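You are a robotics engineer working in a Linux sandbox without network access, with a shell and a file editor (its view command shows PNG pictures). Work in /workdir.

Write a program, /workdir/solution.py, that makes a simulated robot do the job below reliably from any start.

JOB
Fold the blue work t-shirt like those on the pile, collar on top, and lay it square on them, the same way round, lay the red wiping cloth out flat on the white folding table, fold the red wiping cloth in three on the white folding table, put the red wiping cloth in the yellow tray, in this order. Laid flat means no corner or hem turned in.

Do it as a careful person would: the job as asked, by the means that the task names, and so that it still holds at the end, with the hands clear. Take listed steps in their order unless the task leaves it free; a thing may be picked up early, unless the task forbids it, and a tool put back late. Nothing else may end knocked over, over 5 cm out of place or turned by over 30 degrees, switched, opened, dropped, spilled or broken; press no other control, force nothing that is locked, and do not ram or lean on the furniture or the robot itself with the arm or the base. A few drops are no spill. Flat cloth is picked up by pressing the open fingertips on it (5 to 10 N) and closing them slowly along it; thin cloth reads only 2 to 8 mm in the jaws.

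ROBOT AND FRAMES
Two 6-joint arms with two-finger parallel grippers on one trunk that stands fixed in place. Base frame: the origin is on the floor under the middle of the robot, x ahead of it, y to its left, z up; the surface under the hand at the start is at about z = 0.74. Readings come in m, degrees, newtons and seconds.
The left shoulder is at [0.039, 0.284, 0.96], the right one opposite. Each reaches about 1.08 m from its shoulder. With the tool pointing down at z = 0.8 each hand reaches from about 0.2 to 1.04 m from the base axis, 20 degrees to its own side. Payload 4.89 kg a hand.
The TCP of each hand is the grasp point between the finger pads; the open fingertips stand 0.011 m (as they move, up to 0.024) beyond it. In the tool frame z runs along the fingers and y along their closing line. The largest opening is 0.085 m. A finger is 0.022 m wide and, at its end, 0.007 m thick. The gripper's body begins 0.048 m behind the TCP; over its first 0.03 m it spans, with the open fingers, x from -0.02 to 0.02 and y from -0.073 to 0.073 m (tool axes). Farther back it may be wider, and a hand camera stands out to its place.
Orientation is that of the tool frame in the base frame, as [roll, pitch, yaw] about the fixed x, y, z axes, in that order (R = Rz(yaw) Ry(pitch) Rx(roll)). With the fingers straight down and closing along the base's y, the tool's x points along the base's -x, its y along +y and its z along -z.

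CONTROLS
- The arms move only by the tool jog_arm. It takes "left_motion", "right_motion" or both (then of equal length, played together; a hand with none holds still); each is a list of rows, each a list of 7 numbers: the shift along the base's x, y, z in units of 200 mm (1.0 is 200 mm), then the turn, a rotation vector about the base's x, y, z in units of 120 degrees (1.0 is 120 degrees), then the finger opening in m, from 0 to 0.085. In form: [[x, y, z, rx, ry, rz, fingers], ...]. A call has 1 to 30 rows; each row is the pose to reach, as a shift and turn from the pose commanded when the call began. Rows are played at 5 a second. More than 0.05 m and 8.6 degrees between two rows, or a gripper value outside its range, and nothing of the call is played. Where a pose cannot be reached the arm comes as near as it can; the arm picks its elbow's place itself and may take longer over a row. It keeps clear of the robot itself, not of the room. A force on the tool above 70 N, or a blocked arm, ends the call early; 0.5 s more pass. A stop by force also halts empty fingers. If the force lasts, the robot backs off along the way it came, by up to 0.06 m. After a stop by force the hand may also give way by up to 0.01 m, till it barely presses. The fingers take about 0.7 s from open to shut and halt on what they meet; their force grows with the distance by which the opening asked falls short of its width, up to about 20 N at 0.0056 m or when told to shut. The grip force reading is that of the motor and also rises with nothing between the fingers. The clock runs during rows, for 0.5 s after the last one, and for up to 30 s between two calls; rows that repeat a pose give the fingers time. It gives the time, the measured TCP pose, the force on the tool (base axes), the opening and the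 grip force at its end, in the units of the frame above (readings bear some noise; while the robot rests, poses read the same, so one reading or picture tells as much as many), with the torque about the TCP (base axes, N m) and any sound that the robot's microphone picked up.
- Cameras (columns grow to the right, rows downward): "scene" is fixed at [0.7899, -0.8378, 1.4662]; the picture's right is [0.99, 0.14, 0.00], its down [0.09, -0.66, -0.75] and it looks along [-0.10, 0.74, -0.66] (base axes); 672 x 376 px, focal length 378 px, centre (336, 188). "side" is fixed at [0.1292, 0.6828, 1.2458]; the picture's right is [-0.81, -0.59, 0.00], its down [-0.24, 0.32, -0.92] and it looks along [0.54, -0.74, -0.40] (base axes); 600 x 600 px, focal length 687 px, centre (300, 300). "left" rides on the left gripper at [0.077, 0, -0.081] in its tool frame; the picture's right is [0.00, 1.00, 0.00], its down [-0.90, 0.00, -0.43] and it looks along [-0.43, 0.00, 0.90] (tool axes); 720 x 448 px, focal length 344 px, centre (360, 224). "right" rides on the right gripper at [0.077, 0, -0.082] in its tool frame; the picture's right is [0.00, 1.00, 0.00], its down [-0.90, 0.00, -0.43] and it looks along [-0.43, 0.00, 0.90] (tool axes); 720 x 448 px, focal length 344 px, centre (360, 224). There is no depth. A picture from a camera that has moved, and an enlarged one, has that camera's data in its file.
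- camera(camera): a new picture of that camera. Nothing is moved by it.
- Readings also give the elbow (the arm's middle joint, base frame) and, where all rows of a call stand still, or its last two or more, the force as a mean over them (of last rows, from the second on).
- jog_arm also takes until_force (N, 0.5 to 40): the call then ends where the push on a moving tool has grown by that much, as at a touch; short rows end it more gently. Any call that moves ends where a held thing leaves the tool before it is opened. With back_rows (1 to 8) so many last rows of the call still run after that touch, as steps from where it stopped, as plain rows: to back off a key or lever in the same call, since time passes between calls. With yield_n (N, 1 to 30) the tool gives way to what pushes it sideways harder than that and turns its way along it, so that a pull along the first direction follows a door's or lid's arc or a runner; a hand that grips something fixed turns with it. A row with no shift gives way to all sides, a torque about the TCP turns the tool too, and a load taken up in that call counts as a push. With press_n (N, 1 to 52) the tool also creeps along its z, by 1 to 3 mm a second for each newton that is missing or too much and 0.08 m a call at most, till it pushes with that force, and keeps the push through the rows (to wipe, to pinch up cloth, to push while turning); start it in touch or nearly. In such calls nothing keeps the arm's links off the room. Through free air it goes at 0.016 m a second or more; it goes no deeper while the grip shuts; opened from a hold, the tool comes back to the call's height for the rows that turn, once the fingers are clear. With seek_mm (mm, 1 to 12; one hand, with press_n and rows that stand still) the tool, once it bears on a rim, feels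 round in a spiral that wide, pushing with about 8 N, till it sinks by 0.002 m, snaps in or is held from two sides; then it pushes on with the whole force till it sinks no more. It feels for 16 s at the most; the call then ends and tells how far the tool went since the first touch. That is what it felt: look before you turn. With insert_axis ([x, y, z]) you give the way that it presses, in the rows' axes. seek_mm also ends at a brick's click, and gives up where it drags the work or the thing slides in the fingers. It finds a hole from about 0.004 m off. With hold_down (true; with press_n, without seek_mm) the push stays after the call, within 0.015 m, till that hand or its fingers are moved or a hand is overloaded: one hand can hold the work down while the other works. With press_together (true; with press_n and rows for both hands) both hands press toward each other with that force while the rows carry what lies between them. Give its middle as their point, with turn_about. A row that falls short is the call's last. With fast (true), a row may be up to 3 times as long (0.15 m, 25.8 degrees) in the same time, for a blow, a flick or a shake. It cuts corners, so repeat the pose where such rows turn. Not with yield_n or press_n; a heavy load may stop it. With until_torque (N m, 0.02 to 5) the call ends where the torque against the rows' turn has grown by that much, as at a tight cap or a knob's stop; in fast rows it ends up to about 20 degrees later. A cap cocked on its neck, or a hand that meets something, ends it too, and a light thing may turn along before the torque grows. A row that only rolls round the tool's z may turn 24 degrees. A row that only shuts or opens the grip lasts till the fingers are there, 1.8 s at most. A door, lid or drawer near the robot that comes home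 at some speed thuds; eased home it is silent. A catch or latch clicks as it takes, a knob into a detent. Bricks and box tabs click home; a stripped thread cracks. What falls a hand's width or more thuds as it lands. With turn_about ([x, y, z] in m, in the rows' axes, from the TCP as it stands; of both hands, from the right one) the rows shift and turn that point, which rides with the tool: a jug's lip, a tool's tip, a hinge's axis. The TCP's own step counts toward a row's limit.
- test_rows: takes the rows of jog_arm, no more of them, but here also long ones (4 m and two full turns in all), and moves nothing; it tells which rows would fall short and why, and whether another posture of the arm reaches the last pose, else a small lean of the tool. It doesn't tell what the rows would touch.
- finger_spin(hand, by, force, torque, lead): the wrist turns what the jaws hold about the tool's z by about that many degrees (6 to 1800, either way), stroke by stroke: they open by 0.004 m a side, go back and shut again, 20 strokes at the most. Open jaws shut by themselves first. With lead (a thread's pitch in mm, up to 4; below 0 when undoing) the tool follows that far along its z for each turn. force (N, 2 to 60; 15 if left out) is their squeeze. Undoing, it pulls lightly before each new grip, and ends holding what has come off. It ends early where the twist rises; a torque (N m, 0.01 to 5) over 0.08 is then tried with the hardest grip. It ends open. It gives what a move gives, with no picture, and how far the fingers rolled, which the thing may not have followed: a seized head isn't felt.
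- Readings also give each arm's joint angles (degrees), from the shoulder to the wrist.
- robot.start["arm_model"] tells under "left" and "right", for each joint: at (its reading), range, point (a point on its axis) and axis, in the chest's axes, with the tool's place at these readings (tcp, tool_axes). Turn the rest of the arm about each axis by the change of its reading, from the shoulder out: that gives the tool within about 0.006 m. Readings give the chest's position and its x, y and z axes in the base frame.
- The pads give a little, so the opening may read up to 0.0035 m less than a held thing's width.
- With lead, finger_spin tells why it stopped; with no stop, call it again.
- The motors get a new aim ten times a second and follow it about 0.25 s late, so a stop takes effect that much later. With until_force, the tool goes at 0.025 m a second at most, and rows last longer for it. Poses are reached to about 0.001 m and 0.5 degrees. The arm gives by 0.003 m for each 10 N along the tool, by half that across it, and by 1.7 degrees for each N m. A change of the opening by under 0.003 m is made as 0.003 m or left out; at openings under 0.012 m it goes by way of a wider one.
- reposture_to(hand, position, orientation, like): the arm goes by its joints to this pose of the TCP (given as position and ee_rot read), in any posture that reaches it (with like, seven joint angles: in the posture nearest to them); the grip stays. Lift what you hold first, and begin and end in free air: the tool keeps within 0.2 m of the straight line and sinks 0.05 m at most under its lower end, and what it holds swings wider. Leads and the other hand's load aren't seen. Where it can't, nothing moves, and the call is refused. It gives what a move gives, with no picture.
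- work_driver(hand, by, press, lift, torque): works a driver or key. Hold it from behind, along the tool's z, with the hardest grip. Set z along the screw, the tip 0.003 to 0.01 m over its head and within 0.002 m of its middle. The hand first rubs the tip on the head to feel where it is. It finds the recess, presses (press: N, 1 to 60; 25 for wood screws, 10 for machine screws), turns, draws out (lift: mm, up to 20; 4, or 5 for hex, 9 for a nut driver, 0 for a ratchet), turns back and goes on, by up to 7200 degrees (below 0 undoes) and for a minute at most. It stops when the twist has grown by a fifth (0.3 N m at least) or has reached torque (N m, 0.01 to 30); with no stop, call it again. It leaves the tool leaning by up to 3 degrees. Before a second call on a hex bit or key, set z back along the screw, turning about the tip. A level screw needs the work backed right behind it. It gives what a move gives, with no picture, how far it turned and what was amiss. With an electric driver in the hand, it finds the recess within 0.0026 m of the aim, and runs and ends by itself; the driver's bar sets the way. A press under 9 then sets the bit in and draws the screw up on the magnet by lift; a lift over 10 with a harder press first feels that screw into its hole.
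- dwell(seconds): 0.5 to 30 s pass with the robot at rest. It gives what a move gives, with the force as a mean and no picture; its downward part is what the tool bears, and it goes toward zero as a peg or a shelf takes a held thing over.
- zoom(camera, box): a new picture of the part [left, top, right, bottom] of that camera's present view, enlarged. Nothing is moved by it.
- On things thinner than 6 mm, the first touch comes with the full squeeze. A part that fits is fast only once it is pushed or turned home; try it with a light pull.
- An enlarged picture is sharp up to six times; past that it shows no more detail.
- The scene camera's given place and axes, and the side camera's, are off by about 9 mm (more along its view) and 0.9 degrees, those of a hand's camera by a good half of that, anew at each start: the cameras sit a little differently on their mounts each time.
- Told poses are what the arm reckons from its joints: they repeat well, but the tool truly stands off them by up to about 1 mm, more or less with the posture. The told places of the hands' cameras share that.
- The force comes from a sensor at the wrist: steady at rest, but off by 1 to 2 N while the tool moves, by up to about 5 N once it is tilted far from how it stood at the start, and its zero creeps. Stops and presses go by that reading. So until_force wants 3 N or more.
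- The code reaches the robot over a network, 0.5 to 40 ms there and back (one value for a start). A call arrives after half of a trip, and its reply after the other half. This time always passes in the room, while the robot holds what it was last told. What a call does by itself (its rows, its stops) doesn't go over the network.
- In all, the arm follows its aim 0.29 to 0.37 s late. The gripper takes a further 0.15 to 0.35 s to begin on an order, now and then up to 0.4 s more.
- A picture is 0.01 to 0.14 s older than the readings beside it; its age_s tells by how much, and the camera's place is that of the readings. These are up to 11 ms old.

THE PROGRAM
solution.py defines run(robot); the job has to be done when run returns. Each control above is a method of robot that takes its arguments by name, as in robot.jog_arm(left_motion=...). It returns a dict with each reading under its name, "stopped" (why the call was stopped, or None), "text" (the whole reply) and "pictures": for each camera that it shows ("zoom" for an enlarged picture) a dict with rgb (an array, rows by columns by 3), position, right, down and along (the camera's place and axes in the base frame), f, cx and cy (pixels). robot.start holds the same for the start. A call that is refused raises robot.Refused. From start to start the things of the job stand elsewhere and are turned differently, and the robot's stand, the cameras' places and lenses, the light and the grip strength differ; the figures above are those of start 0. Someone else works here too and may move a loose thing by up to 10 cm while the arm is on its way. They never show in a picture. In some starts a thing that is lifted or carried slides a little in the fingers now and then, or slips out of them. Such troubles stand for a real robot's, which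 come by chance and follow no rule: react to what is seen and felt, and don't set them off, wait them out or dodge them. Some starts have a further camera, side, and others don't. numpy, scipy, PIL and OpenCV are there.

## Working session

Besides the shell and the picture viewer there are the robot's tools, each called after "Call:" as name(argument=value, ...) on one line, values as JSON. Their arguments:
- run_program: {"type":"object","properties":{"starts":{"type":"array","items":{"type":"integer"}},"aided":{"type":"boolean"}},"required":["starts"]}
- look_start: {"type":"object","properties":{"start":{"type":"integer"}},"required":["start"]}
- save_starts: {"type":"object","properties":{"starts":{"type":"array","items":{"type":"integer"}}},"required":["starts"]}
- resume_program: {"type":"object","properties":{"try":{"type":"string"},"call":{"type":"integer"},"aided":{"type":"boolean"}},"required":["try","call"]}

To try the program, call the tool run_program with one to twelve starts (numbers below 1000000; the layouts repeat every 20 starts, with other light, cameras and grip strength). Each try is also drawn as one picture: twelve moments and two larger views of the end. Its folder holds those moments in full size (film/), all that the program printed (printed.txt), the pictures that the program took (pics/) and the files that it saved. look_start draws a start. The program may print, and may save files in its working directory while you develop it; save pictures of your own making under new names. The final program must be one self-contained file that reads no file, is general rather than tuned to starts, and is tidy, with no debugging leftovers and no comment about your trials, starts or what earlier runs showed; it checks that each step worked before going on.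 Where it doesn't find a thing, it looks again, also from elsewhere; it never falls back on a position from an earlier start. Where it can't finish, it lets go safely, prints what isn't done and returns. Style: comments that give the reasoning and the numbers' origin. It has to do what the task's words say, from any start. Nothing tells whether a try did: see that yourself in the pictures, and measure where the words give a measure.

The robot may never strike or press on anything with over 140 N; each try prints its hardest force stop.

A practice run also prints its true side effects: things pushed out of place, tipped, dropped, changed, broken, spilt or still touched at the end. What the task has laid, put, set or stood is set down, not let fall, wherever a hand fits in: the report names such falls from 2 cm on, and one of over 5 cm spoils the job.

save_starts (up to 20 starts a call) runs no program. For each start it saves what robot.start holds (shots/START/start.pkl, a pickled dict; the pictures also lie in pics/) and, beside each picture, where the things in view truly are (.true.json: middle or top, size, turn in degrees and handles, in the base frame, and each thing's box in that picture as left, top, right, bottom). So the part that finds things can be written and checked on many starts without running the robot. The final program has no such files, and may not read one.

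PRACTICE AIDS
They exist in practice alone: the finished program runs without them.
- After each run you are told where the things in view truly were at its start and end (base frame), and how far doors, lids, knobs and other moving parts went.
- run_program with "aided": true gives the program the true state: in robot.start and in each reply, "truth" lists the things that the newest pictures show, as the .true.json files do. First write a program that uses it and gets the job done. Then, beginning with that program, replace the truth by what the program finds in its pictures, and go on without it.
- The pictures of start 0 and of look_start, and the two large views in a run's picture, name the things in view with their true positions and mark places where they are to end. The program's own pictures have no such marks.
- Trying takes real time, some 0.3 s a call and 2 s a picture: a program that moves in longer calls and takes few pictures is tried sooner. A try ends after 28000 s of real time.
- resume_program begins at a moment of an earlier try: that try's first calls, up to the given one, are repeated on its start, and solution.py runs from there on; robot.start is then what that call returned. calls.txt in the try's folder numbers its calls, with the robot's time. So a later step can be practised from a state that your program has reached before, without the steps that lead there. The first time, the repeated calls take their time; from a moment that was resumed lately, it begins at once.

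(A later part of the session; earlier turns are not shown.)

```bash
cd /workdir; grep -E "TRUTH red|^cloth|^apart|remedy|until_force': 3" runs/080_start202/log.txt | sed -E 's/ corners \[\[.*top_z/ top_z/' | cut -c1-250 | head -60
```

```text
   TRUTH red wipin centre [0.482, -0.21, 0.757] own_corners [[0.422, -0.155, 0.741], [0.376, -0.246, 0.741], [0.614, -0.257, 0.773], [0.478, -0.1, 0.741]] top_z 0.793 lies_open 0.33
cloth [ 0.483 -0.227] area 0.0242 box 36.25 0.189 0.2 fill 0.639 shade 0 corners 0.8 2.9 3.1 4.2 4.9
   TRUTH red wipin centre [0.542, 0.05, 0.758] own_corners [[0.408, 0.021, 0.741], [0.509, -0.107, 0.741], [0.679, 0.087, 0.741], [0.543, 0.17, 0.752]] top_z 0.814 lies_open 0.46
cloth [0.542 0.042] area 0.0345 box -43.75 0.156 0.265 fill 0.833 shade 0 corners 1.0 1.3 1.5 2.2 11.1
   TRUTH red wipin centre [0.541, 0.053, 0.757] own_corners [[0.407, 0.026, 0.741], [0.505, -0.107, 0.742], [0.679, 0.089, 0.741], [0.543, 0.17, 0.752]] top_z 0.814 lies_open 0.48
   TRUTH red wipin centre [0.541, 0.053, 0.757] own_corners [[0.407, 0.026, 0.741], [0.505, -0.107, 0.742], [0.679, 0.089, 0.741], [0.543, 0.17, 0.752]] top_z 0.814 lies_open 0.49
cloth [0.545 0.041] area 0.0365 box 43.25 0.261 0.166 fill 0.843 shade 0 corners 0.9 1.0 1.5 1.7
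188.0 real   4 rows 30 l [0.38  0.089 1.049] err 0.108 F [0.0, -0.3, 0.0] gap 0.0037 r [ 0.38  -0.072  1.047] err 0.108 F [-0.1, 0.6, 0.4] gap 0.0021 {'until_force': 3} stopped in row 5 (right hand): the force on the tool changed by as much as was as
apart 0.155 body -1.
   TRUTH red wipin centre [0.656, 0.011, 0.748] own_corners [[0.532, 0.085, 0.741], [0.505, -0.079, 0.742], [0.799, -0.079, 0.741], [0.787, 0.086, 0.741]] top_z 0.776 lies_open 0.61
cloth [ 0.643 -0.001] area 0.0453 box 5.5 0.286 0.193 fill 0.821 shade 0 corners 0.6 0.7 0.7 3.0
217.1 real   3 rows 30 l [0.38  0.087 1.046] err 0.115 F [0.5, -1.1, 0.9] gap 0.0032 r [ 0.379 -0.069  1.047] err 0.115 F [0.0, 1.7, 0.2] gap 0.0028 {'until_force': 3} stopped in row 3 (left hand): the force on the tool changed by as much as was aske
apart 0.149 body -1.
   TRUTH red wipin centre [0.658, 0.018, 0.745] own_corners [[0.569, -0.014, 0.741], [0.502, -0.062, 0.742], [0.796, -0.081, 0.741], [0.777, 0.074, 0.741]] top_z 0.774 lies_open 0.6
cloth [0.646 0.007] area 0.0449 box 0.75 0.288 0.182 fill 0.86 shade 0 corners 0.5 1.0 2.7 3.5
remedy hang
   TRUTH red wipin centre [0.554, 0.036, 0.751] own_corners [[0.64, -0.104, 0.741], [0.451, -0.009, 0.741], [0.569, 0.136, 0.797], [0.471, -0.033, 0.741]] top_z 0.797 lies_open 0.42
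   TRUTH red wipin centre [0.554, 0.036, 0.751] own_corners [[0.64, -0.104, 0.741], [0.451, -0.009, 0.741], [0.569, 0.135, 0.797], [0.471, -0.033, 0.741]] top_z 0.797 lies_open 0.42
cloth [0.582 0.034] area 0.0307 box -22. 0.219 0.229 fill 0.612 shade 0 corners 1.2 3.1 4.6 5.8 6.5
267.4 real   6 rows 21 l [0.38  0.143 1.05 ] err 0.066 F [-0.3, -2.7, -0.4] gap 0.0028 r [ 0.38  -0.125  1.047] err 0.066 F [-0.1, 2.0, -0.3] gap 0.0037 {'until_force': 3} stopped in row 7 (left hand): the force on the tool changed by as much as was 
apart 0.261 body -1.
   TRUTH red wipin centre [0.719, 0.026, 0.744] own_corners [[0.741, -0.129, 0.741], [0.592, 0.036, 0.741], [0.734, 0.113, 0.758], [0.608, 0.007, 0.741]] top_z 0.767 lies_open 0.47
cloth [0.753 0.014] area 0.0348 box 42.5 0.219 0.252 fill 0.628 shade 0 corners 1.3 3.2 3.3 5.0 6.3
294.4 real   5 rows 23 l [0.38  0.126 1.048] err 0.083 F [0.6, -0.6, 1.0] gap 0.0048 r [ 0.379 -0.108  1.046] err 0.083 F [-0.3, 2.3, -0.1] gap 0.0037 {'until_force': 3} stopped in row 4 (right hand): the force on the tool changed by as much as was a
apart 0.228 body -1.
   TRUTH red wipin centre [0.73, 0.025, 0.747] own_corners [[0.745, -0.125, 0.741], [0.607, 0.036, 0.743], [0.733, 0.13, 0.767], [0.628, 0.013, 0.743]] top_z 0.779 lies_open 0.43
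cloth [0.7   0.014] area 0.0317 box 3.25 0.172 0.317 fill 0.582 shade 0 corners 0.1 3.0 6.5 12.2
323.7 real   3 rows 29 l [0.72  0.099 1.048] err 0.110 F [-1.4, -1.2, -0.3] gap 0.0037 r [ 0.719 -0.082  1.047] err 0.109 F [-1.2, 1.0, -0.5] gap 0.0032 {'until_force': 3} stopped in row 3 (left hand): the force on the tool changed by as much as was 
apart 0.175 body 1.
   TRUTH red wipin centre [0.4, -0.029, 0.748] own_corners [[0.527, -0.155, 0.753], [0.325, -0.093, 0.741], [0.305, 0.07, 0.756], [0.333, -0.098, 0.763]] top_z 0.779 lies_open 0.44
cloth [ 0.395 -0.049] area 0.0323 box 40.25 0.157 0.329 fill 0.623 shade 0 corners 1.6 3.6 4.9 5.7 16.0
remedy hang
   TRUTH red wipin centre [0.567, 0.047, 0.763] own_corners [[0.612, -0.126, 0.746], [0.618, 0.016, 0.741], [0.524, 0.165, 0.795], [0.512, 0.047, 0.741]] top_z 0.817 lies_open 0.32
   TRUTH red wipin centre [0.567, 0.047, 0.763] own_corners [[0.612, -0.126, 0.746], [0.618, 0.016, 0.741], [0.524, 0.165, 0.794], [0.512, 0.047, 0.741]] top_z 0.817 lies_open 0.32
cloth [0.559 0.021] area 0.0232 box 11.25 0.121 0.296 fill 0.646 shade 0 corners 1.3 1.7 3.0 3.9 4.6
370.1 real   6 rows 30 l [0.72  0.085 1.05 ] err 0.112 F [-3.0, -3.1, -2.1] gap 0.0053 r [ 0.72  -0.067  1.047] err 0.113 F [0.5, 2.0, -0.1] gap 0.0037 {'until_force': 3} stopped in row 4 (right hand): the force on the tool changed by as much as was 
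apart 0.146 body 1.
   TRUTH red wipin centre [0.374, -0.015, 0.754] own_corners [[0.442, -0.171, 0.745], [0.374, -0.019, 0.741], [0.325, 0.138, 0.753], [0.306, -0.047, 0.741]] top_z 0.792 lies_open 0.33
cloth [ 0.367 -0.019] area 0.0225 box 13.25 0.12 0.318 fill 0.589 shade 0 corners 1.0 3.2 5.0 5.3 6.4
   TRUTH red wipin centre [0.54, 0.061, 0.752] own_corners [[0.558, 0.116, 0.789], [0.431, 0.035, 0.743], [0.58, -0.043, 0.741], [0.441, 0.072, 0.745]] top_z 0.807 lies_open 0.33
cloth [0.558 0.057] area 0.0244 box -35. 0.225 0.18 fill 0.603 shade 0 corners 1.6 2.2 3.3 4.2 8.5
421.5 real   7 rows 26 l [0.72  0.125 1.05 ] err 0.084 F [-1.9, -2.3, -0.9] gap 0.0028 r [ 0.72  -0.108  1.048] err 0.084 F [-0.5, 1.2, -0.4] gap 0.0053 {'until_force': 3} stopped in row 7 (left hand): the force on the tool changed by as much as was 
apart 0.227 body 1.
   TRUTH red wipin centre [0.333, 0.012, 0.752] own_corners [[0.372, 0.085, 0.758], [0.33, 0.007, 0.741], [0.372, -0.106, 0.741], [0.403, 0.031, 0.744]] top_z 0.784 lies_open 0.25
cloth [0.345 0.001] area 0.0170 box 10.5 0.106 0.267 fill 0.599 shade 0 corners 1.7 1.9 1.9 3.4 3.5
447.3 real   6 rows 29 l [0.379 0.102 1.049] err 0.107 F [0.4, -0.5, 1.4] gap 0.0023 r [ 0.38  -0.084  1.05 ] err 0.107 F [-0.3, 1.7, 0.5] gap 0.0039 {'until_force': 3} stopped in row 5 (right hand): the force on the tool changed by as much as was as
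apart 0.18 body -1.
   TRUTH red wipin centre [0.731, 0.025, 0.748] own_corners [[0.683, 0.178, 0.741], [0.612, -0.02, 0.762], [0.796, -0.096, 0.741], [0.736, 0.029, 0.741]] top_z 0.776 lies_open 0.47
cloth [0.703 0.032] area 0.0353 box 0. 0.172 0.302 fill 0.68 shade 0 corners 2.9 3.9 4.3 5.9 6.0
480.0 real   3 rows 30 l [0.719 0.089 1.048] err 0.116 F [-1.8, 0.3, 0.2] gap 0.0023 r [ 0.719 -0.072  1.046] err 0.115 F [-0.8, -1.0, -0.4] gap 0.0028 {'until_force': 3} stopped in row 3 (right hand): the force on the tool changed by as much as was 
apart 0.156 body 1.
   TRUTH red wipin centre [0.469, 0.02, 0.744] own_corners [[0.323, 0.152, 0.747], [0.336, -0.085, 0.765], [0.594, -0.054, 0.741], [0.597, 0.121, 0.775]] top_z 0.775 lies_open 0.91
cloth [0.468 0.021] area 0.0696 box 0. 0.286 0.26 fill 0.936 shade 0 corners 1.8 2.4 3.2 4.6
   TRUTH red wipin centre [0.581, 0.02, 0.743] own_corners [[0.438, 0.154, 0.748], [0.442, -0.092, 0.762], [0.705, -0.053, 0.741], [0.712, 0.12, 0.774]] top_z 0.774 lies_open 0.93
cloth [0.582 0.021] area 0.0709 box -1.25 0.291 0.259 fill 0.94 shade 0 corners 1.7 2.4 3.0 3.2
   TRUTH red wipin centre [0.58, 0.131, 0.743] own_corners [[0.44, 0.268, 0.747], [0.441, 0.021, 0.762], [0.698, 0.055, 0.741], [0.712, 0.227, 0.775]] top_z 0.775 lies_open 0.92
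cloth [0.58  0.133] area 0.0708 box -2. 0.286 0.263 fill 0.941 shade 0 corners 1.9 2.1 2.9 2.9
   TRUTH red wipin centre [0.577, 0.024, 0.743] own_corners [[0.436, 0.161, 0.748], [0.436, -0.087, 0.76], [0.696, -0.051, 0.741], [0.708, 0.124, 0.774]] top_z 0.774 lies_open 0.92
cloth [0.576 0.025] area 0.0710 box -2.25 0.286 0.264 fill 0.941 shade 0 corners 1.2 1.7 3.1 3.3
   TRUTH red wipin centre [0.558, 0.053, 0.743] own_corners [[0.413, 0.185, 0.749], [0.422, -0.062, 0.76], [0.681, -0.019, 0.741], [0.687, 0.154, 0.774]] top_z 0.774 lies_open 0.9
```

```bash
cd /workdir; cat > dev/taut.py <<'E'
import glob,re,sys
import numpy as np
def parse(l):
    m=re.findall(r'([lr]) \[([^\]]*)\] err \S+ F \[([^\]]*)\] gap (\S+)',l)
    return {h:(np.array(p.split(),float),np.array(f.split(','),float),float(g)) for h,p,f,g in m}
rows=[]
for d in sorted(glob.glob('/workdir/runs/0[678]*')):
    try: L=open(d+'/log.txt').read().splitlines()
    except: continue
    for i,l in enumerate(L):
        if "'until_force': 3}" in l and ' l [' in l and ' r [' in l:
            a,b=parse(L[i-1]),parse(l)
            if len(a)<2: continue
            row=re.findall(r'stopped in row (\d+)',l)
            t0=a['r'][1][1]-a['l'][1][1]; t1=b['r'][1][1]-b['l'][1][1]
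            nxt=[x for x in L[i:] if x.startswith('cloth')]
            tr=[x for x in L[i:] if 'TRUTH red' in x]
            ar=re.findall(r'area (\S+)',nxt[0])[0] if nxt else ''
            rows.append((t1-t0,d[-13:],row,a['l'][0][1]-a['r'][0][1],b['l'][0][1]-b['r'][0][1],t0,t1,b['l'][2],b['r'][2],ar))
rows.sort()
print(len(rows))
for r in rows: print('%.1f %s %s %.3f->%.3f T %.1f %.1f gaps %.4f %.4f area %s'%r)
E
python3 dev/taut.py | awk 'NR<45 || NR%5==0'
```

```text
168
-4.0 /080_start202 ['3', '3'] 0.158->0.161 T 2.7 -1.3 gaps 0.0023 0.0028 area 0.0696
-3.6 s/072_start32 ['3', '3'] 0.214->0.219 T 4.9 1.3 gaps 0.0028 0.0036 area 0.0630
-3.3 s/072_start33 ['3', '3'] 0.163->0.165 T 4.1 0.8 gaps 0.0024 0.0033 area 0.0718
-3.1 /080_start201 ['3', '3'] 0.161->0.165 T 3.5 0.4 gaps 0.0027 0.0032 area 0.0637
-3.1 s/072_start24 ['3', '3'] 0.176->0.180 T 3.2 0.1 gaps 0.0027 0.0037 area 0.0511
-2.5 s/067_start23 ['4', '4'] 0.203->0.214 T 3.3 0.8 gaps 0.0020 0.0029 area 0.0655
-2.3 s/067_start22 ['2', '2'] 0.159->0.162 T 3.0 0.7 gaps 0.0040 0.0028 area 0.0533
-2.2 s/072_start30 ['3', '3'] 0.202->0.205 T 3.5 1.3 gaps 0.0024 0.0028 area 0.0737
-2.1 s/079_start14 ['3', '3'] 0.179->0.185 T 2.0 -0.1 gaps 0.0029 0.0023 area 0.0750
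-2.0 s/067_start14 ['4', '4'] 0.208->0.221 T 4.8 2.8 gaps 0.0032 0.0023 area 0.0738
-1.5 s/067_start14 ['3', '3'] 0.212->0.218 T 4.9 3.4 gaps 0.0020 0.0036 area 0.0721
-1.5 s/079_start14 ['3', '3'] 0.160->0.166 T 2.3 0.8 gaps 0.0032 0.0112 area 0.0637
-1.4 s/072_start35 ['3', '3'] 0.161->0.165 T 4.7 3.3 gaps 0.0022 0.0032 area 0.0749
-1.4 s/067_start14 ['4', '4'] 0.167->0.182 T 1.9 0.5 gaps 0.0036 0.0023 area 0.0641
-1.3 s/067_start22 ['3', '3'] 0.195->0.200 T 1.5 0.2 gaps 0.0048 0.0036 area 0.0520
-1.3 s/067_start22 ['3', '3'] 0.212->0.219 T 1.1 -0.2 gaps 0.0032 0.0060 area 0.0307
-1.3 s/067_start32 ['3', '3'] 0.213->0.217 T 1.4 0.1 gaps 0.0028 0.0025 area 0.0683
-1.2 s/079_start12 ['4', '4'] 0.207->0.218 T 3.4 2.2 gaps 0.0028 0.0019 area 0.0747
-1.1 s/072_start31 [] 0.384->0.400 T 1.3 0.2 gaps 0.0004 0.0040 area 0.0215
-1.0 s/072_start24 ['3', '3'] 0.152->0.159 T 0.7 -0.3 gaps 0.0041 0.0037 area 0.0478
-0.8 s/067_start22 ['3', '3'] 0.210->0.215 T 1.7 0.9 gaps 0.0020 0.0024 area 0.0707
-0.8 s/067_start22 ['3', '3'] 0.167->0.174 T 2.5 1.7 gaps 0.0024 0.0028 area 0.0617
-0.7 s/067_start14 ['10', '10'] 0.140->0.201 T 0.7 0.0 gaps 0.0029 0.0032 area 0.0720
-0.7 s/067_start21 ['3', '3'] 0.162->0.164 T 2.4 1.7 gaps 0.0023 0.0036 area 0.0685
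-0.6 s/067_start14 ['4', '4'] 0.215->0.224 T 1.4 0.8 gaps 0.0023 0.0029 area 0.0724
-0.5 s/067_start32 ['3', '3'] 0.210->0.217 T 0.7 0.2 gaps 0.0028 0.0036 area 0.0686
-0.5 s/072_start24 ['4', '4'] 0.152->0.168 T 0.5 0.0 gaps 0.0041 0.0031 area 0.0483
-0.5 s/072_start32 ['3', '3'] 0.217->0.227 T 0.3 -0.2 gaps 0.0036 0.0025 area 0.0717
-0.5 s/067_start32 ['4', '4'] 0.222->0.236 T 0.7 0.2 gaps 0.0095 0.0031 area 0.0231
-0.4 s/067_start32 ['3', '3'] 0.207->0.210 T 3.1 2.7 gaps 0.0059 0.0064 area 0.0267
-0.3 s/067_start14 ['4', '4'] 0.158->0.169 T 0.1 -0.2 gaps 0.0036 0.0029 area 0.0599
-0.3 s/067_start14 ['4', '4'] 0.161->0.171 T 0.6 0.3 gaps 0.0044 0.0032 area 0.0601
-0.2 /080_start200 ['6', '6'] 0.139->0.171 T 0.2 0.0 gaps 0.0029 0.0040 area 0.0587
-0.1 s/067_start23 ['4', '4'] 0.210->0.220 T 1.6 1.5 gaps 0.0029 0.0016 area 0.0743
-0.1 s/072_start24 ['5', '5'] 0.149->0.169 T 0.8 0.7 gaps 0.0037 0.0031 area 0.0466
0.0 s/072_start33 ['10', '10'] 0.140->0.198 T 1.0 1.0 gaps 0.0024 0.0033 area 0.0657
0.1 s/067_start32 ['3', '3'] 0.216->0.224 T 1.3 1.4 gaps 0.0084 0.0048 area 0.0498
0.2 s/072_start30 ['6', '6'] 0.258->0.286 T -0.6 -0.4 gaps 0.0040 0.0032 area 0.0420
0.2 s/067_start22 ['9', '9'] 0.162->0.216 T 0.0 0.2 gaps 0.0028 0.0024 area 0.0749
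0.2 s/072_start29 ['10', '10'] 0.140->0.202 T 0.1 0.3 gaps 0.0031 0.0031 area 0.0656
0.2 s/067_start22 ['3', '3'] 0.178->0.183 T 0.2 0.4 gaps 0.0028 0.0028 area 0.0696
0.2 /080_start202 ['3', '3'] 0.175->0.181 T 2.0 2.2 gaps 0.0037 0.0032 area 0.0323
0.2 /080_start208 ['8', '8'] 0.170->0.218 T -2.2 -2.0 gaps 0.0027 0.0023 area 0.0682
0.2 s/072_start31 ['3', '3'] 0.177->0.180 T 3.5 3.7 gaps 0.0029 0.0023 area 0.0750
0.3 s/067_start14 ['4', '4'] 0.202->0.210 T 4.1 4.4 gaps 0.0029 0.0029 area 0.0623
0.5 s/067_start19 ['3', '3'] 0.213->0.213 T 3.7 4.2 gaps 0.0048 0.0064 area 0.0276
0.7 s/072_start25 ['9', '9'] 0.185->0.238 T -0.6 0.1 gaps 0.0133 0.0023 area 0.0654
0.8 s/067_start19 ['5', '5'] 0.188->0.209 T -1.4 -0.6 gaps 0.0068 0.0064 area 0.0228
1.2 s/072_start32 ['3', '3'] 0.186->0.189 T 2.4 3.6 gaps 0.0067 0.0036 area 0.0562
1.3 s/079_start13 ['3', '3'] 0.162->0.164 T 2.7 4.0 gaps 0.0024 0.0032 area 0.0649
1.6 s/067_start23 ['3', '3'] 0.206->0.210 T 3.2 4.8 gaps 0.0032 0.0036 area 0.0702
1.7 s/067_start32 ['3', '3'] 0.211->0.214 T 2.9 4.6 gaps 0.0028 0.0031 area 0.0742
1.9 s/067_start23 ['5', '5'] 0.190->0.205 T -1.4 0.5 gaps 0.0023 0.0023 area 0.0735
2.1 s/079_start18 ['3', '3'] 0.182->0.184 T 0.7 2.8 gaps 0.0023 0.0023 area 0.0762
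2.2 s/067_start22 ['3', '3'] 0.210->0.216 T 0.3 2.5 gaps 0.0040 0.0040 area 0.0278
2.4 /080_start211 ['7', '7'] 0.141->0.177 T 1.0 3.4 gaps 0.0121 0.0027 area 0.0517
2.5 s/072_start32 ['10', '10'] 0.155->0.217 T -0.7 1.8 gaps 0.0036 0.0028 area 0.0357
2.7 s/072_start32 ['6', '6'] 0.265->0.296 T 0.1 2.8 gaps 0.0020 0.0036 area 0.0482
2.8 s/067_start20 ['11', '11'] 0.140->0.207 T 0.6 3.4 gaps 0.0019 0.0031 area 0.0672
2.9 s/079_start14 ['9', '9'] 0.140->0.194 T 0.6 3.5 gaps 0.0075 0.0029 area 0.0655
3.0 s/072_start24 ['3', '3'] 0.170->0.173 T 1.6 4.6 gaps 0.0027 0.0031 area 0.0661
3.1 s/072_start31 ['4', '4'] 0.201->0.212 T 0.8 3.9 gaps 0.0116 0.0036 area 0.0608
3.2 s/072_start35 ['8', '8'] 0.139->0.183 T 0.5 3.7 gaps 0.0029 0.0032 area 0.0566
3.4 /080_start207 ['3', '3'] 0.206->0.210 T 2.2 5.6 gaps 0.0018 0.0024 area 0.0745
3.5 s/079_start13 ['7', '7'] 0.141->0.179 T -0.3 3.2 gaps 0.0019 0.0029 area 0.0559
3.7 s/072_start34 ['9', '9'] 0.140->0.192 T 0.4 4.1 gaps 0.0019 0.0034 area 0.0680
4.1 s/067_start19 ['8', '8'] 0.210->0.252 T -2.6 1.5 gaps 0.0123 0.0023 area 0.0696
4.8 /080_start202 ['7', '7'] 0.234->0.268 T -0.1 4.7 gaps 0.0028 0.0037 area 0.0348
```

```bash
cd /workdir; python3 dev/cl.py runs/067_* runs/072_* runs/079_* | sed -E 's/c[0-9.-]+\([0-9]*\)//g; s/ S [0-9]+ S [0-9]+ S / SSS /g; s/ S [0-9]+ S / SS /g' | cut -c1-330
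```

```text
start13 v0 246 L-18 654 SSS 741 L+18 753 S 753 284f97 283f97 g8/8 269f96
start14 v0 249 L-19 720 SSS 764 L+18 747 SSS 768 L-18 723 SSS 758 L-18 315 L-16 601 SSS 616 L+16 599 SSS 607 L-16 594 SSS 616 L-15 530 SS 584 L+17 633 SSS 667 L-17 641 SSS 647 L+19 620 SSS 649 L+21 738 SS 736 L-20 683 SSS 741 L+21 736 SSS 737 L+20 559 SS 559 L-21 724 SSS 725 L+20 690 SSS 727 L-21 671 SSS 678 L-20 623 SS 619 L+21
start15 v1 247 L-19 688 SSS 741 L+18 750 SSS 756 285f97 286f96 g11/8 271f96
start16 v1 241 553 L-14 723 SSS 742 L+18 744 SSS 750 L-17 723 SSS 761 286f96 285f96 g8/9 263f95
start17 v0 244 423 439 L-17 600 SSS 758 287f97 286f97 g8/7 272f97
start18 v0 242 343 L-17 596 SSS 751 L+17 749 SSS 754 L-16 762 SSS 761 288f96 288f96 g8/8 267f95
start19 v1 243 508 L+24 696 S 754 285f93 L+20 276f88 L-20 248f90 L+21 181 178 L+16 227f71 L+20 228f70 369 L+14 539 SSS 580 !slip! 541 L-16 694 SSS 745 L+17 753 SSS 757 288f96 288f96 g7/5 g6/6 g6/4 222f84
start20 v1 245 L-20 672 SSS 750 L+18 751 SSS 755 282f96 283f96 g8/8 267f96
start21 v1 246 L-19 613 SSS 663 L+15 685 SSS 717 L-17 712 SSS 744 L-17 742 SSS 760 285f96 285f96 g8/8 !a pose was out of reach! 214f93
start22 v1 241 326 L+14 377 L-21 749 S 752 298f91 L+21 291f66 L-32 337 216 L-14 227 226 L-14 281 L-15 323 L-17 361 L-19 520 SSS 653 L+20 726 SSS 742 L-21 683 SSS 736 L+21 656 SSS 736 L+20 621 SS 620 L-21 707 SSS 737 L+21 732 S 741 262f90 L-21 307 L+21 278f85 L-20 411 L+23 355 L+27 355 412 L+21 606 SSS 712 L+20 739 SSS 738 L-21 7
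start23 v0 243 346 347 L-33 433 L+21 494 L-2 735 S 750 291f96 290f96 g3/3 g4/5 g6/6 184 183 195 L+22 205f77 L+18 251f64 L-18 446 L+27 399 L-21 617 SSS 724 L+21 668 SSS 724 L-20 728 SSS 736 L-21 571 SS 563 L+20 655 SSS 735 L-20 711 SSS 728 L+20 684 SSS 738 L+20 549 SS 561 L-20 702 SSS 726 L+20 707 SSS 732 L-20 654 SSS 661 L-2 608
start32 v0 242 338 L+24 427 L-21 747 S 752 282f86 L+20 267f74 L-23 231f68 268f80 L+23 437 L+18 400 L-22 566 SSS 572 L+20 742 SSS 745 L-20 664 SSS 720 L-20 681 SSS 729 L+21 615 SS 617 L+21 615 SSS 618 L+20 610 SSS 611 L-21 546 SS 550 L-21 498 SSS 592 L-21 637 SSS 733 L+21 690 SSS 690 L-21 688 SSS 732 L-20 564 SS 572 L+21 683 SSS 
start24 242 323 L-15 403 L-15 478 L-16 466 L-16 483 <hang> 294f73 L+26 385 L-18 491 L-17 511 SSS 576 L+16 661 SSS 665 L-19 642 SSS 703 L+18 753 SSS 753 B1 760 L-21 724 SSS 745 B1 753 L+21 756 SSS 752 B1 725 <flip> L-21 629 SS 664 L+20 749 S 757 R-77 755 284f95 284f95 g10/7 228f88
start25 244 360 L+23 654 SSS 735 L-21 756 S 762 R83 761 R6 760 287f96 288f96 g7/7 g7/4 g8/13 264f92
start26 237 330 L+24 600 SS 751 R-76 749 284f96 285f96 g7/8 268f97
start27 244 320 L-15 544 SSS 751 R19 751 297f97 297f96 g8/8 272f94
start28 242 324 L+19 529 SSS 745 L-21 752 S 753 R86 752 286f96 286f96 g7/8 272f97
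start29 248 L-19 656 SS 749 R0 749 287f97 287f97 g8/7 271f97
start30 243 322 L+19 380 !empty! 404 <hang> 364 L+29 324 L+28 420 L-19 737 S 747 R-85 747 R-8 751 291f96 292f96 g8/10 254f90
start31 248 L-16 514 SSS 757 R-6 756 289f98 288f96 g7/3 g7/6 g7/14 245f75 211 !slip! 220 220 L-22 434 L-24 360 L-25 379 <hang> 222 226f55 L-39 215 287f68 L+30 266f50 220f58 L-15 422 L+17 720 S 751 R-9 743 254f90 254f90 g4/3 g6/16 g16/5 213f92 196 338 L-20 608 SSS 670 L+17 750 SSS 759 B1 760 B-1 767 L-17 766 SSS 766 B1 764 B-1 77
start32 242 368 L+23 673 SSS 686 L-21 630 SSS 728 L+21 698 SSS 695 <flip> L+21 503 SS 507 L-22 717 SSS 741 B1 745 B-1 749 R-81 756 R-12 755 290f97 291f97 g10/7 g5/13 g4/8 223f76 200 257 L-21 357 !a pose was out of reach! 356 <hang> 334 L+25 500 SSS 515 L-20 676 S 748 R90 746 R8 744 288f94 289f94 g7/5 g6/11 g6/6 193 237f66 279f68
start33 248 L-19 657 SSS 668 L+15 718 S 765 R1 765 290f97 291f96 g4/8 g6/7 g8/7 225f91
start34 246 L-18 680 SSS 745 L+17 751 S 753 R1 749 282f97 283f97 g6/7 g3/13 g7/11 283f90
start35 246 L-17 566 SSS 659 L-17 596 SSS 665 L+15 749 S 749 R0 750 282f95 282f95 g8/8 261f94
start12 244 349 L+22 437 L-21 747 S 750 R86 753 286f96 v0 g8/7 g7/7 285f96 v1 g8/11 g6/9 275f90 v2 g8/6 g8/5 254f87
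start13 246 L-17 559 SSS 661 L+15 649 SSS 732 L-17 707 SS 755 R0 751 285f96 v1 g6/7 g6/7 285f96 v2 g8/5 g8/5 282f95 v0 g9/5 g8/5 275f92 v1 g5/4 g5/4 285f95 v2 g4/11 g4/10 284f93 v0 g4/4 g4/4 298f95
start14 249 L-18 655 SSS 668 L+15 654 SSS 670 L-16 637 SSS 671 <flip> L-15 615 SS 646 L+17 750 S 770 R-4 765 289f98 v2 g8/6 g7/6 284f96 v0 g8/7 g8/7 291f94 v1 g9/6 g6/6 288f93 v2 g12/13 g11/8 270f87
start15 246 L-18 661 SS 749 R-5 748 285f98 v0 g13/8 g8/8 285f96 v1 g11/12 g11/11 289f95 v2 g14/14 g13/14 292f92 v0 g15/11 g10/3 249f80
start16 242 338 L+18 401 L-20 760 S 762 R90 762 R7 762 289f97 v1 g6/7 g6/6 285f98 v2 g14/12 g14/6 291f95 v0 g8/7 g3/7 280f89 v1 g11/10 g10/7 281f88 v2 g8/5 g7/5 301 v0 g10/12 g9/6 292f87
start17 244 461 L+23 751 S 753 R87 751 R10 750 280f95 v0 g8/5 g7/3 285f96 v1 g5/8 g5/7 291f95 v2 g7/12 g6/11 314
start18 243 391 L-15 550 SSS 657 L+17 762 S 767 R-2 762 290f97 v1 g8/9 g7/7 287f97 v2 g13/9 g13/6 279f91 v0 g10/12 g4/11 302
start19 243 321 L-15 546 SSS 760 R18 763 292f97 v0 g7/9 g7/8 288f96 v1 g7/13 g6/11 283f95 v2 g12/5 g12/4 299f93 v0 g10/5 g9/5 294f95 v1 g7/6 g6/6 311 v2 g6/8 g6/7 301
start20 245 L-17 571 SS 750 R-12 748 286f97 v1 g10/12 g10/4 282f96 v2 g14/8 g14/4 254f82
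start21 245 L-18 714 SSS 748 L+18 742 S 753 R3 752 283f98 v2 g6/7 g5/5 265f91 v0 g8/8 g8/7 261f89 v1 g7/7 g6/7 269f89 v2 g6/5 g5/5 261f86
start22 241 505 L+23 650 S 753 R79 752 R5 756 284f96 v2 g7/13 g6/12 273f95 v0 g8/14 g8/14 266f91 v1 g8/10 g7/9 269f91 v2 g7/11 g6/10 265f90 v0 g8/12 g7/11 258f87
start23 243 371 L+18 549 SS 754 R69 756 286f96 v2 g7/8 g6/6 283f97 v0 g8/8 g8/8 291f93 v1 g6/6 g6/6 291f93 v2 g6/6 g5/6 283f91 v0 g5/7 g5/7 307 v1 g5/8 g5/8 299f93
```

```bash
cd /workdir; cat > dev/gain.py <<'E'
import glob,re,sys
import numpy as np
rows=[]
for d in sorted(glob.glob('/workdir/runs/0[678]*')):
    try: L=open(d+'/log.txt').read().splitlines()
    except: continue
    ev=[]
    for l in L:
        m=re.match(r'cloth .*area (\S+) box (\S+) (\S+) (\S+) fill (\S+) shade (\S+) corners ?(.*)',l)
        if m: ev.append(('c',[float(x) for x in m.groups()[:5]],m[7]))
        elif l.startswith('pairs'): ev.append(('p',len(l.split())>1))
        elif l.startswith('apart'): ev.append(('L',float(l.split()[1])))
        elif l.startswith('remedy'): ev.append(('r',l.split()[1]))
        elif l.startswith('round') or l.startswith('gaps'): ev.append(('x',))
    n=0
    for i,e in enumerate(ev):
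        if e[0]=='L': n+=1
        if e[0]=='p' and e[1] and i+1<len(ev) and ev[i+1][0]=='L' and ev[i-1][0]=='c' and n<6:
            after=[]
            for f in ev[i+2:]:
                if f[0]!='c': break
                after.append(f[1][0])
            if after: rows.append((ev[i-1][1],ev[i-1][2],ev[i+1][1],after[-1],d[-12:],n))
rows.sort(key=lambda r:r[0][4])
for b,c,ap,af,d,n in rows:
    if 0.03<b[0]<0.0725: print('fill %.2f area %3.0f yaw %3.0f along %3.0f across %3.0f -> apart %3.0f area %3.0f %s'%(b[4],b[0]*1e4,b[1],b[2]*1e3,b[3]*1e3,ap*1e3,af*1e4,'STUCK' if af<b[0]+0.002 else ''),d,n,'|',c)
E
python3 dev/gain.py
```

```text
fill 0.54 area 324 yaw  -2 along 178 across 337 -> apart 280 area 420  /072_start30 2 | 0.9 1.1 1.8 3.0 9.1
fill 0.56 area 380 yaw  -1 along 361 across 187 -> apart 207 area 597  s/064_start0 2 | 2.0 2.3 4.1 4.3 4.3
fill 0.57 area 420 yaw  36 along 259 across 287 -> apart 199 area 747  /072_start30 3 | 0.9 0.9 2.6 2.8
fill 0.57 area 417 yaw -32 along 251 across 293 -> apart 260 area 680  /064_start11 4 | 1.1 2.0 2.2 8.4
fill 0.58 area 317 yaw   3 along 172 across 317 -> apart 175 area 323 STUCK 080_start202 4 | 0.1 3.0 6.5 12.2
fill 0.60 area 433 yaw -37 along 246 across 294 -> apart 211 area 494  /067_start23 1 | 0.8 1.8 2.8 7.9
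fill 0.61 area 385 yaw -41 along 252 across 249 -> apart 183 area 491  /072_start24 5 | 0.9 1.9 3.2 6.6
fill 0.63 area 348 yaw  42 along 219 across 252 -> apart 228 area 317 STUCK 080_start202 3 | 1.3 3.2 3.3 5.0 6.3
fill 0.65 area 315 yaw -10 along 154 across 317 -> apart 164 area 616  /067_start14 4 | 1.2 1.3 2.0 3.3 4.2
fill 0.65 area 360 yaw  -6 along 170 across 325 -> apart 255 area 379 STUCK /072_start31 3 | 1.1 2.6 3.5 3.9 4.8
fill 0.70 area 409 yaw  -2 along 195 across 299 -> apart 211 area 754  080_start208 1 | 0.7 1.0 1.0 1.4 2.2
fill 0.71 area 370 yaw   9 along 203 across 258 -> apart 193 area 753  080_start206 1 | 0.6 0.9 1.1 1.2 3.3
fill 0.71 area 403 yaw   0 along 280 across 204 -> apart 154 area 478  /072_start24 1 | 0.5 1.0 1.1 1.5 4.4
fill 0.71 area 437 yaw  24 along 196 across 315 -> apart 186 area 400 STUCK /067_start32 5 | 2.8 3.8 3.9 8.1
fill 0.72 area 434 yaw -42 along 247 across 244 -> apart 248 area 360 STUCK /072_start31 2 | 2.2 4.3 4.8 4.9 4.9
fill 0.73 area 460 yaw  -9 along 219 across 287 -> apart 205 area 749  080_start207 1 | 0.5 0.5 1.1 1.3
fill 0.73 area 427 yaw -22 along 204 across 284 -> apart 210 area 282 STUCK /067_start32 1 | 0.3 0.8 1.7 6.4
fill 0.74 area 437 yaw -10 along 202 across 291 -> apart 212 area 750  /079_start12 1 | 0.4 0.5 0.8 0.9 2.8
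fill 0.76 area 417 yaw  -8 along 201 across 273 -> apart 211 area 749  080_start204 1 | 0.6 0.8 1.6 4.5
fill 0.78 area 370 yaw -35 along 178 across 267 -> apart 230 area 655  s/064_start6 0 | 0.8 0.8 1.3 1.4 7.5
fill 0.78 area 377 yaw   6 along 204 across 237 -> apart 210 area 298 STUCK /067_start22 1 | 0.4 0.8 1.0 1.5 3.3
fill 0.79 area 606 yaw -44 along 261 across 294 -> apart 252 area 737  s/064_start8 1 | 0.6 2.7 4.5 4.8 5.6
fill 0.79 area 401 yaw  -7 along 200 across 254 -> apart 208 area 762  /079_start16 1 | 0.5 0.6 1.3 1.6 1.7
fill 0.79 area 328 yaw  -6 along 173 across 239 -> apart 322 area 264 STUCK /064_start11 1 | 0.7 1.1 2.2 4.1 4.2
fill 0.80 area 466 yaw   3 along 292 across 199 -> apart 162 area 483 STUCK /072_start24 3 | 1.0 1.0 1.9 3.4
fill 0.80 area 431 yaw  -8 along 218 across 247 -> apart 192 area 617  s/064_start1 1 | 0.6 2.1 2.4 4.2 8.6
fill 0.81 area 580 yaw   7 along 291 across 247 -> apart 220 area 721  s/066_start6 1 | 0.3 0.5 0.9 1.7
fill 0.82 area 453 yaw   6 along 286 across 193 -> apart 149 area 449 STUCK 080_start202 1 | 0.6 0.7 0.7 3.0
fill 0.83 area 478 yaw   4 along 290 across 198 -> apart 163 area 466 STUCK /072_start24 2 | 1.0 1.7 2.3 3.7 4.5
fill 0.85 area 657 yaw -10 along 287 across 268 -> apart 178 area 767  /079_start18 1 | 0.5 0.5 0.6 2.3
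fill 0.86 area 633 yaw  -6 along 293 across 251 -> apart 207 area 652 STUCK s/066_start1 4 | 0.7 3.0 3.1 5.5
fill 0.87 area 506 yaw   2 along 228 across 256 -> apart 226 area 603  s/064_start3 1 | 0.9 0.9 2.8 6.0
fill 0.87 area 494 yaw  15 along 209 across 272 -> apart 200 area 290 STUCK /067_start23 2 | 0.7 0.7 0.9 3.7
fill 0.87 area 597 yaw  -2 along 296 across 231 -> apart 185 area 681  s/064_start0 3 | 1.1 1.4 1.8 5.8 9.7
fill 0.88 area 645 yaw  -4 along 280 across 263 -> apart 216 area 647 STUCK /064_start10 1 | 0.7 0.8 1.7 3.4
fill 0.89 area 531 yaw  -3 along 286 across 208 -> apart 217 area 679  s/064_start7 1 | 0.5 0.9 1.7 4.3 8.1
fill 0.90 area 668 yaw   0 along 288 across 258 -> apart 175 area 757  080_start201 2 | 0.9 1.0 1.2 1.7
fill 0.90 area 613 yaw   7 along 250 across 273 -> apart 170 area 681  s/066_start9 3 | 0.5 1.1 1.2 2.0
fill 0.90 area 698 yaw   2 along 264 across 292 -> apart 209 area 734  s/066_start3 3 | 0.6 0.7 1.8 4.0
fill 0.91 area 307 yaw   0 along 124 across 274 -> apart 233 area 702  s/064_start2 2 | 2.3 2.6 2.7 3.3
fill 0.91 area 682 yaw  -2 along 291 across 259 -> apart 185 area 657 STUCK /066_start12 5 | 1.2 1.2 1.4 1.9
fill 0.91 area 677 yaw  -9 along 295 across 252 -> apart 216 area 689 STUCK s/066_start1 2 | 0.4 0.8 1.2 1.3
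fill 0.92 area 676 yaw   8 along 297 across 248 -> apart 188 area 678 STUCK /066_start11 1 | 0.6 0.8 1.9 2.5 10.3
fill 0.92 area 666 yaw   3 along 296 across 245 -> apart 183 area 656 STUCK s/066_start1 5 | 1.2 1.2 2.0 5.1
fill 0.92 area 693 yaw  -4 along 293 across 258 -> apart 187 area 651 STUCK s/066_start2 1 | 0.4 0.9 1.3 1.8
fill 0.92 area 505 yaw   3 along 220 across 249 -> apart 161 area 655  080_start211 4 | 0.7 1.3 2.2 2.4 10.7
fill 0.93 area 663 yaw  -3 along 273 across 262 -> apart 182 area 585 STUCK s/066_start2 5 | 0.6 0.7 0.8 2.2
fill 0.93 area 681 yaw  12 along 250 across 294 -> apart 214 area 646 STUCK /066_start10 4 | 0.4 1.0 1.3 3.5
fill 0.93 area 668 yaw  10 along 296 across 243 -> apart 179 area 668 STUCK s/066_start1 1 | 0.4 0.9 1.4 1.8
fill 0.93 area 661 yaw   7 along 290 across 245 -> apart 159 area 732  /079_start13 1 | 0.4 0.7 1.0 1.4
fill 0.93 area 663 yaw   5 along 293 across 243 -> apart 158 area 717  /067_start21 1 | 0.6 0.6 1.0 3.3
fill 0.93 area 639 yaw   5 along 294 across 234 -> apart 188 area 380 STUCK s/064_start0 1 | 0.3 0.5 2.8 5.8 10.0
fill 0.93 area 690 yaw   0 along 296 across 250 -> apart 177 area 643 STUCK s/066_start1 3 | 0.9 1.6 2.3 3.6
fill 0.93 area 706 yaw  -4 along 264 across 287 -> apart 194 area 618 STUCK s/066_start9 4 | 0.9 1.2 3.1 3.8 4.4
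fill 0.93 area 659 yaw   8 along 291 across 243 -> apart 159 area 668 STUCK 080_start201 1 | 0.4 0.7 2.6 4.1 6.7
fill 0.93 area 687 yaw  -2 along 267 across 276 -> apart 218 area 645 STUCK s/064_start3 2 | 0.8 0.9 1.2 2.4
fill 0.93 area 665 yaw   6 along 289 across 246 -> apart 158 area 749  /072_start35 2 | 0.5 1.5 2.8 4.0 10.1
fill 0.94 area 646 yaw   9 along 257 across 269 -> apart 179 area 770  /079_start14 4 | 0.8 2.0 2.0 4.0
fill 0.94 area 717 yaw  -2 along 290 across 264 -> apart 177 area 744  /067_start21 2 | 0.8 0.8 0.9 2.4
fill 0.94 area 659 yaw  -9 along 290 across 242 -> apart 174 area 665 STUCK /072_start35 1 | 0.5 0.9 2.4 3.8 3.9
fill 0.95 area 507 yaw  -2 along 178 across 301 -> apart 220 area 749  /072_start32 4 | 0.5 0.6 0.8 4.6 5.6
fill 0.95 area 720 yaw  -1 along 290 across 262 -> apart 183 area 658 STUCK s/066_start2 2 | 0.3 0.7 1.0 1.6
fill 0.95 area 693 yaw  -2 along 275 across 266 -> apart 186 area 622 STUCK s/066_start2 4 | 0.8 0.8 0.9 1.1
fill 0.95 area 717 yaw   2 along 280 across 269 -> apart 178 area 763  /071_start14 0 | 0.7 1.7 1.7 5.0
fill 0.96 area 699 yaw -10 along 275 across 266 -> apart 219 area 620 STUCK 062_start107 0 | 1.0 1.5 3.0 3.4
fill 0.96 area 699 yaw -10 along 275 across 266 -> apart 216 area 660 STUCK 063_start107 0 | 1.0 1.5 3.0 3.4
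fill 0.96 area 668 yaw   6 along 293 across 238 -> apart 159 area 765  /072_start33 1 | 0.6 0.7 1.0 3.3 3.7
fill 0.96 area 720 yaw   2 along 280 across 268 -> apart 177 area 717 STUCK /069_start14 2 | 0.9 1.0 1.5 1.6
fill 0.96 area 616 yaw  -4 along 265 across 242 -> apart 163 area 607 STUCK /067_start14 5 | 0.6 0.7 0.8 2.1
fill 0.97 area 702 yaw  -4 along 277 across 263 -> apart 199 area 643 STUCK s/066_start0 4 | 0.4 0.9 1.1 1.2
fill 0.97 area 657 yaw  -8 along 288 across 236 -> apart 162 area 658 STUCK 080_start211 2 | 0.4 0.7 1.0 6.1 9.2
fill 0.97 area 655 yaw   4 along 291 across 233 -> apart 159 area 661 STUCK 080_start211 5 | 0.5 0.5 0.9 2.6
fill 0.97 area 668 yaw  11 along 294 across 235 -> apart 158 area 670 STUCK /079_start14 1 | 0.4 0.5 0.9 3.3 3.5
fill 0.97 area 653 yaw -10 along 288 across 234 -> apart 161 area 657 STUCK 080_start211 1 | 0.4 0.6 0.7 4.5 10.8
fill 0.97 area 709 yaw  -0 along 276 across 264 -> apart 214 area 604 STUCK /064_start10 3 | 0.2 0.4 0.8 1.0
fill 0.97 area 686 yaw   0 along 238 across 296 -> apart 213 area 728  /072_start32 1 | 0.6 0.8 1.1 1.7
fill 0.97 area 670 yaw  -8 along 294 across 234 -> apart 160 area 671 STUCK /079_start14 2 | 0.7 0.7 1.4 1.9
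fill 0.98 area 665 yaw   0 along 258 across 264 -> apart 214 area 644 STUCK /064_start10 4 | 0.3 0.9 1.0 1.3
fill 0.98 area 676 yaw   2 along 259 across 267 -> apart 185 area 720  /069_start14 1 | 0.6 0.6 1.0 1.5
fill 0.98 area 714 yaw   0 along 275 across 264 -> apart 195 area 629 STUCK s/066_start0 5 | 0.4 0.5 0.5 0.6
fill 0.99 area 719 yaw   0 along 274 across 266 -> apart 185 area 611 STUCK s/066_start2 3 | 0.5 0.7 0.8 0.9
```

```bash
cd /workdir; cat > dev/zp.py <<'E'
import glob,re,sys
import numpy as np
def parse(l):
    m=re.findall(r'([lr]) \[([^\]]*)\] err \S+ F \[([^\]]*)\] gap (\S+)',l)
    return {h:(np.array(p.split(),float),np.array(f.split(','),float),float(g)) for h,p,f,g in m}
for d in sorted(sum((glob.glob('/workdir/runs/%s_*'%a) for a in sys.argv[1:]),[])):
    try: L=open(d+'/log.txt').read().splitlines()
    except: continue
    for i,l in enumerate(L):
        if "'press_n': 7" in l and ' l [' in l and ' r [' in l:
            a,b=parse(L[i-1]),parse(l)
            if len(a)==2 and abs(a['l'][2]-0.05)<0.002 and abs(a['l'][0][0]-a['r'][0][0])<0.1:
                nxt=[x for x in L[i:] if x.startswith('cloth')]
                print(d[-12:],'dur %.1f'%(float(l.split()[0])-float(L[i-1].split()[0])),'z',a['l'][0][2],a['r'][0][2],'->',b['l'][0][2],b['r'][0][2],'F',a['l'][1][2],a['r'][1][2],'->',b['l'][1][2],b['r'][1][2],'gaps',b['l'][2],b['r'][2],' '.join(nxt[0].split()[3:12]) if nxt else '')
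E
python3 dev/zp.py 072 079 080
```

```text
/072_start24 dur 6.7 z 0.742 0.742 -> 0.741 0.741 F 0.5 -0.4 -> 7.5 7.9 gaps 0.0027 0.002 area 0.0284 box 8.25 0.111 0.27 fill 0.946 shade
/072_start25 dur 3.3 z 0.741 0.741 -> 0.741 0.741 F 0.0 0.2 -> 6.9 7.3 gaps 0.002 0.0023 area 0.0287 box -1. 0.111 0.269 fill 0.964 shade
/072_start26 dur 6.6 z 0.741 0.74 -> 0.742 0.74 F 0.0 0.5 -> 7.8 6.8 gaps 0.0021 0.0023 area 0.0284 box 5. 0.11 0.267 fill 0.964 shade
/072_start27 dur 2.7 z 0.741 0.741 -> 0.742 0.742 F -0.7 0.0 -> 5.6 8.0 gaps 0.002 0.002 area 0.0297 box 0. 0.114 0.27 fill 0.966 shade
/072_start28 dur 7.2 z 0.741 0.742 -> 0.741 0.742 F -0.2 0.4 -> 8.3 8.6 gaps 0.002 0.002 area 0.0286 box -5. 0.112 0.266 fill 0.965 shade
/072_start29 dur 6.9 z 0.741 0.741 -> 0.741 0.74 F -0.4 -0.2 -> 8.1 5.6 gaps 0.0056 0.0053 area 0.0287 box -1. 0.111 0.268 fill 0.966 shade
/072_start30 dur 7.5 z 0.741 0.741 -> 0.741 0.741 F 0.1 0.2 -> 6.6 7.7 gaps 0.0032 0.0024 area 0.0291 box 1. 0.113 0.269 fill 0.959 shade
/072_start31 dur 7.2 z 0.741 0.741 -> 0.741 0.741 F -0.8 0.8 -> 6.3 6.6 gaps 0.0064 0.006 area 0.0289 box 0. 0.11 0.268 fill 0.979 shade
/072_start31 dur 6.6 z 0.741 0.741 -> 0.741 0.741 F -0.5 0.9 -> 7.0 6.9 gaps 0.0023 0.0032 area 0.0254 box 3.5 0.103 0.276 fill 0.898 shade
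/072_start31 dur 6.0 z 0.741 0.742 -> 0.741 0.741 F -1.0 0.7 -> 6.8 7.2 gaps 0.0023 0.0023 area 0.0253 box 0.75 0.102 0.272 fill 0.911 shade
/072_start32 dur 2.8 z 0.74 0.741 -> 0.741 0.741 F 1.0 0.4 -> 8.4 5.8 gaps 0.002 0.002 area 0.0290 box 2. 0.112 0.268 fill 0.968 shade
/072_start32 dur 3.9 z 0.742 0.741 -> 0.741 0.741 F 0.7 1.3 -> 7.4 8.3 gaps 0.002 0.002 area 0.0288 box 0.5 0.116 0.264 fill 0.943 shade
/072_start33 dur 6.6 z 0.741 0.74 -> 0.741 0.741 F 1.9 0.3 -> 5.6 9.1 gaps 0.0024 0.002 area 0.0290 box -1.25 0.112 0.269 fill 0.966 shade
/072_start34 dur 7.5 z 0.741 0.741 -> 0.741 0.741 F 0.4 0.0 -> 7.5 7.0 gaps 0.0027 0.0019 area 0.0282 box 0. 0.11 0.264 fill 0.97 shade
/072_start35 dur 7.5 z 0.741 0.741 -> 0.741 0.741 F 0.0 -0.2 -> 6.6 5.5 gaps 0.0022 0.0022 area 0.0282 box 0.5 0.111 0.268 fill 0.948 shade
/079_start12 dur 6.8 z 0.741 0.74 -> 0.741 0.741 F 0.6 0.4 -> 8.0 5.4 gaps 0.0059 0.0043 area 0.0286 box -3. 0.111 0.267 fill 0.965 shade
/079_start13 dur 3.2 z 0.741 0.741 -> 0.741 0.74 F -0.1 -0.4 -> 7.5 7.0 gaps 0.0019 0.0019 area 0.0285 box -0.5 0.112 0.266 fill 0.958 shade
/079_start14 dur 7.3 z 0.741 0.742 -> 0.741 0.741 F 1.0 0.6 -> 6.9 6.4 gaps 0.002 0.0032 area 0.0289 box 0. 0.11 0.268 fill 0.982 shade
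/079_start15 dur 6.9 z 0.741 0.741 -> 0.741 0.741 F 0.4 -0.5 -> 5.9 7.7 gaps 0.0071 0.0044 area 0.0285 box 0. 0.11 0.266 fill 0.975 shade
/079_start16 dur 6.6 z 0.741 0.741 -> 0.741 0.741 F 0.3 0.1 -> 8.5 8.2 gaps 0.0056 0.0048 area 0.0289 box -1.25 0.112 0.268 fill 0.966 shade
/079_start17 dur 7.0 z 0.741 0.741 -> 0.741 0.741 F 0.3 1.0 -> 5.9 8.1 gaps 0.0019 0.0028 area 0.0280 box 0. 0.11 0.268 fill 0.95 shade
/079_start18 dur 6.7 z 0.741 0.741 -> 0.741 0.741 F 0.0 0.0 -> 6.8 7.9 gaps 0.002 0.0023 area 0.0290 box 0. 0.112 0.268 fill 0.966 shade
/079_start19 dur 6.9 z 0.74 0.741 -> 0.741 0.741 F 0.4 0.5 -> 6.4 6.3 gaps 0.0023 0.002 area 0.0292 box -5. 0.113 0.268 fill 0.967 shade
/079_start21 dur 10.9 z 0.741 0.741 -> 0.741 0.741 F 0.3 -0.1 -> 6.0 8.6 gaps 0.0021 0.0023 area 0.0283 box 0. 0.108 0.266 fill 0.984 shade
/079_start22 dur 2.9 z 0.74 0.741 -> 0.74 0.741 F -0.7 -0.8 -> 5.7 7.6 gaps 0.002 0.002 area 0.0284 box -1.5 0.111 0.266 fill 0.964 shade
/079_start23 dur 7.3 z 0.741 0.741 -> 0.741 0.741 F 0.0 -0.2 -> 6.9 6.1 gaps 0.002 0.0032 area 0.0286 box -4.25 0.112 0.268 fill 0.958 shade
080_start200 dur 7.2 z 0.741 0.741 -> 0.741 0.741 F 0.0 -0.7 -> 6.0 7.6 gaps 0.0043 0.002 area 0.0283 box 0. 0.108 0.268 fill 0.977 shade
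080_start201 dur 3.1 z 0.741 0.741 -> 0.741 0.741 F 1.0 0.9 -> 6.9 8.5 gaps 0.0 0.002 ] area 0.0722 box -2.5 0.286 0.265 fill 0.953
080_start203 dur 10.9 z 0.741 0.741 -> 0.741 0.741 F 1.9 0.7 -> 6.7 8.7 gaps 0.0023 0.0019 area 0.0290 box 1.5 0.112 0.269 fill 0.966 shade
080_start204 dur 7.4 z 0.741 0.741 -> 0.741 0.74 F 0.3 1.3 -> 6.9 7.0 gaps 0.0021 0.0021 ] area 0.0257 box -4.25 0.1 0.269 fill 0.957
080_start205 dur 6.9 z 0.741 0.741 -> 0.741 0.741 F 0.6 -0.5 -> 6.6 7.6 gaps 0.0059 0.0027 area 0.0280 box 0. 0.11 0.266 fill 0.959 shade
080_start206 dur 3.5 z 0.741 0.741 -> 0.74 0.741 F 0.4 0.8 -> 6.6 6.7 gaps 0.0019 0.0019 area 0.0285 box -3.5 0.11 0.267 fill 0.967 shade
080_start207 dur 7.5 z 0.742 0.74 -> 0.741 0.741 F -0.4 0.5 -> 5.2 5.4 gaps 0.0021 0.0021 area 0.0284 box -4. 0.111 0.267 fill 0.962 shade
080_start208 dur 3.0 z 0.741 0.741 -> 0.741 0.741 F 0.1 0.1 -> 7.1 7.6 gaps 0.002 0.002 area 0.0285 box 1.25 0.111 0.268 fill 0.958 shade
080_start209 dur 4.2 z 0.74 0.741 -> 0.741 0.741 F 0.5 0.6 -> 6.5 6.0 gaps 0.0019 0.0019 area 0.0285 box 0. 0.11 0.268 fill 0.968 shade
080_start210 dur 6.7 z 0.74 0.741 -> 0.741 0.741 F 0.3 0.9 -> 8.7 6.0 gaps 0.0028 0.004 area 0.0294 box 0.5 0.112 0.27 fill 0.969 shade
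080_start211 dur 7.4 z 0.741 0.741 -> 0.741 0.74 F 0.7 0.4 -> 6.7 8.7 gaps 0.002 0.0023 area 0.0270 box 0.5 0.108 0.268 fill 0.935 shade
```

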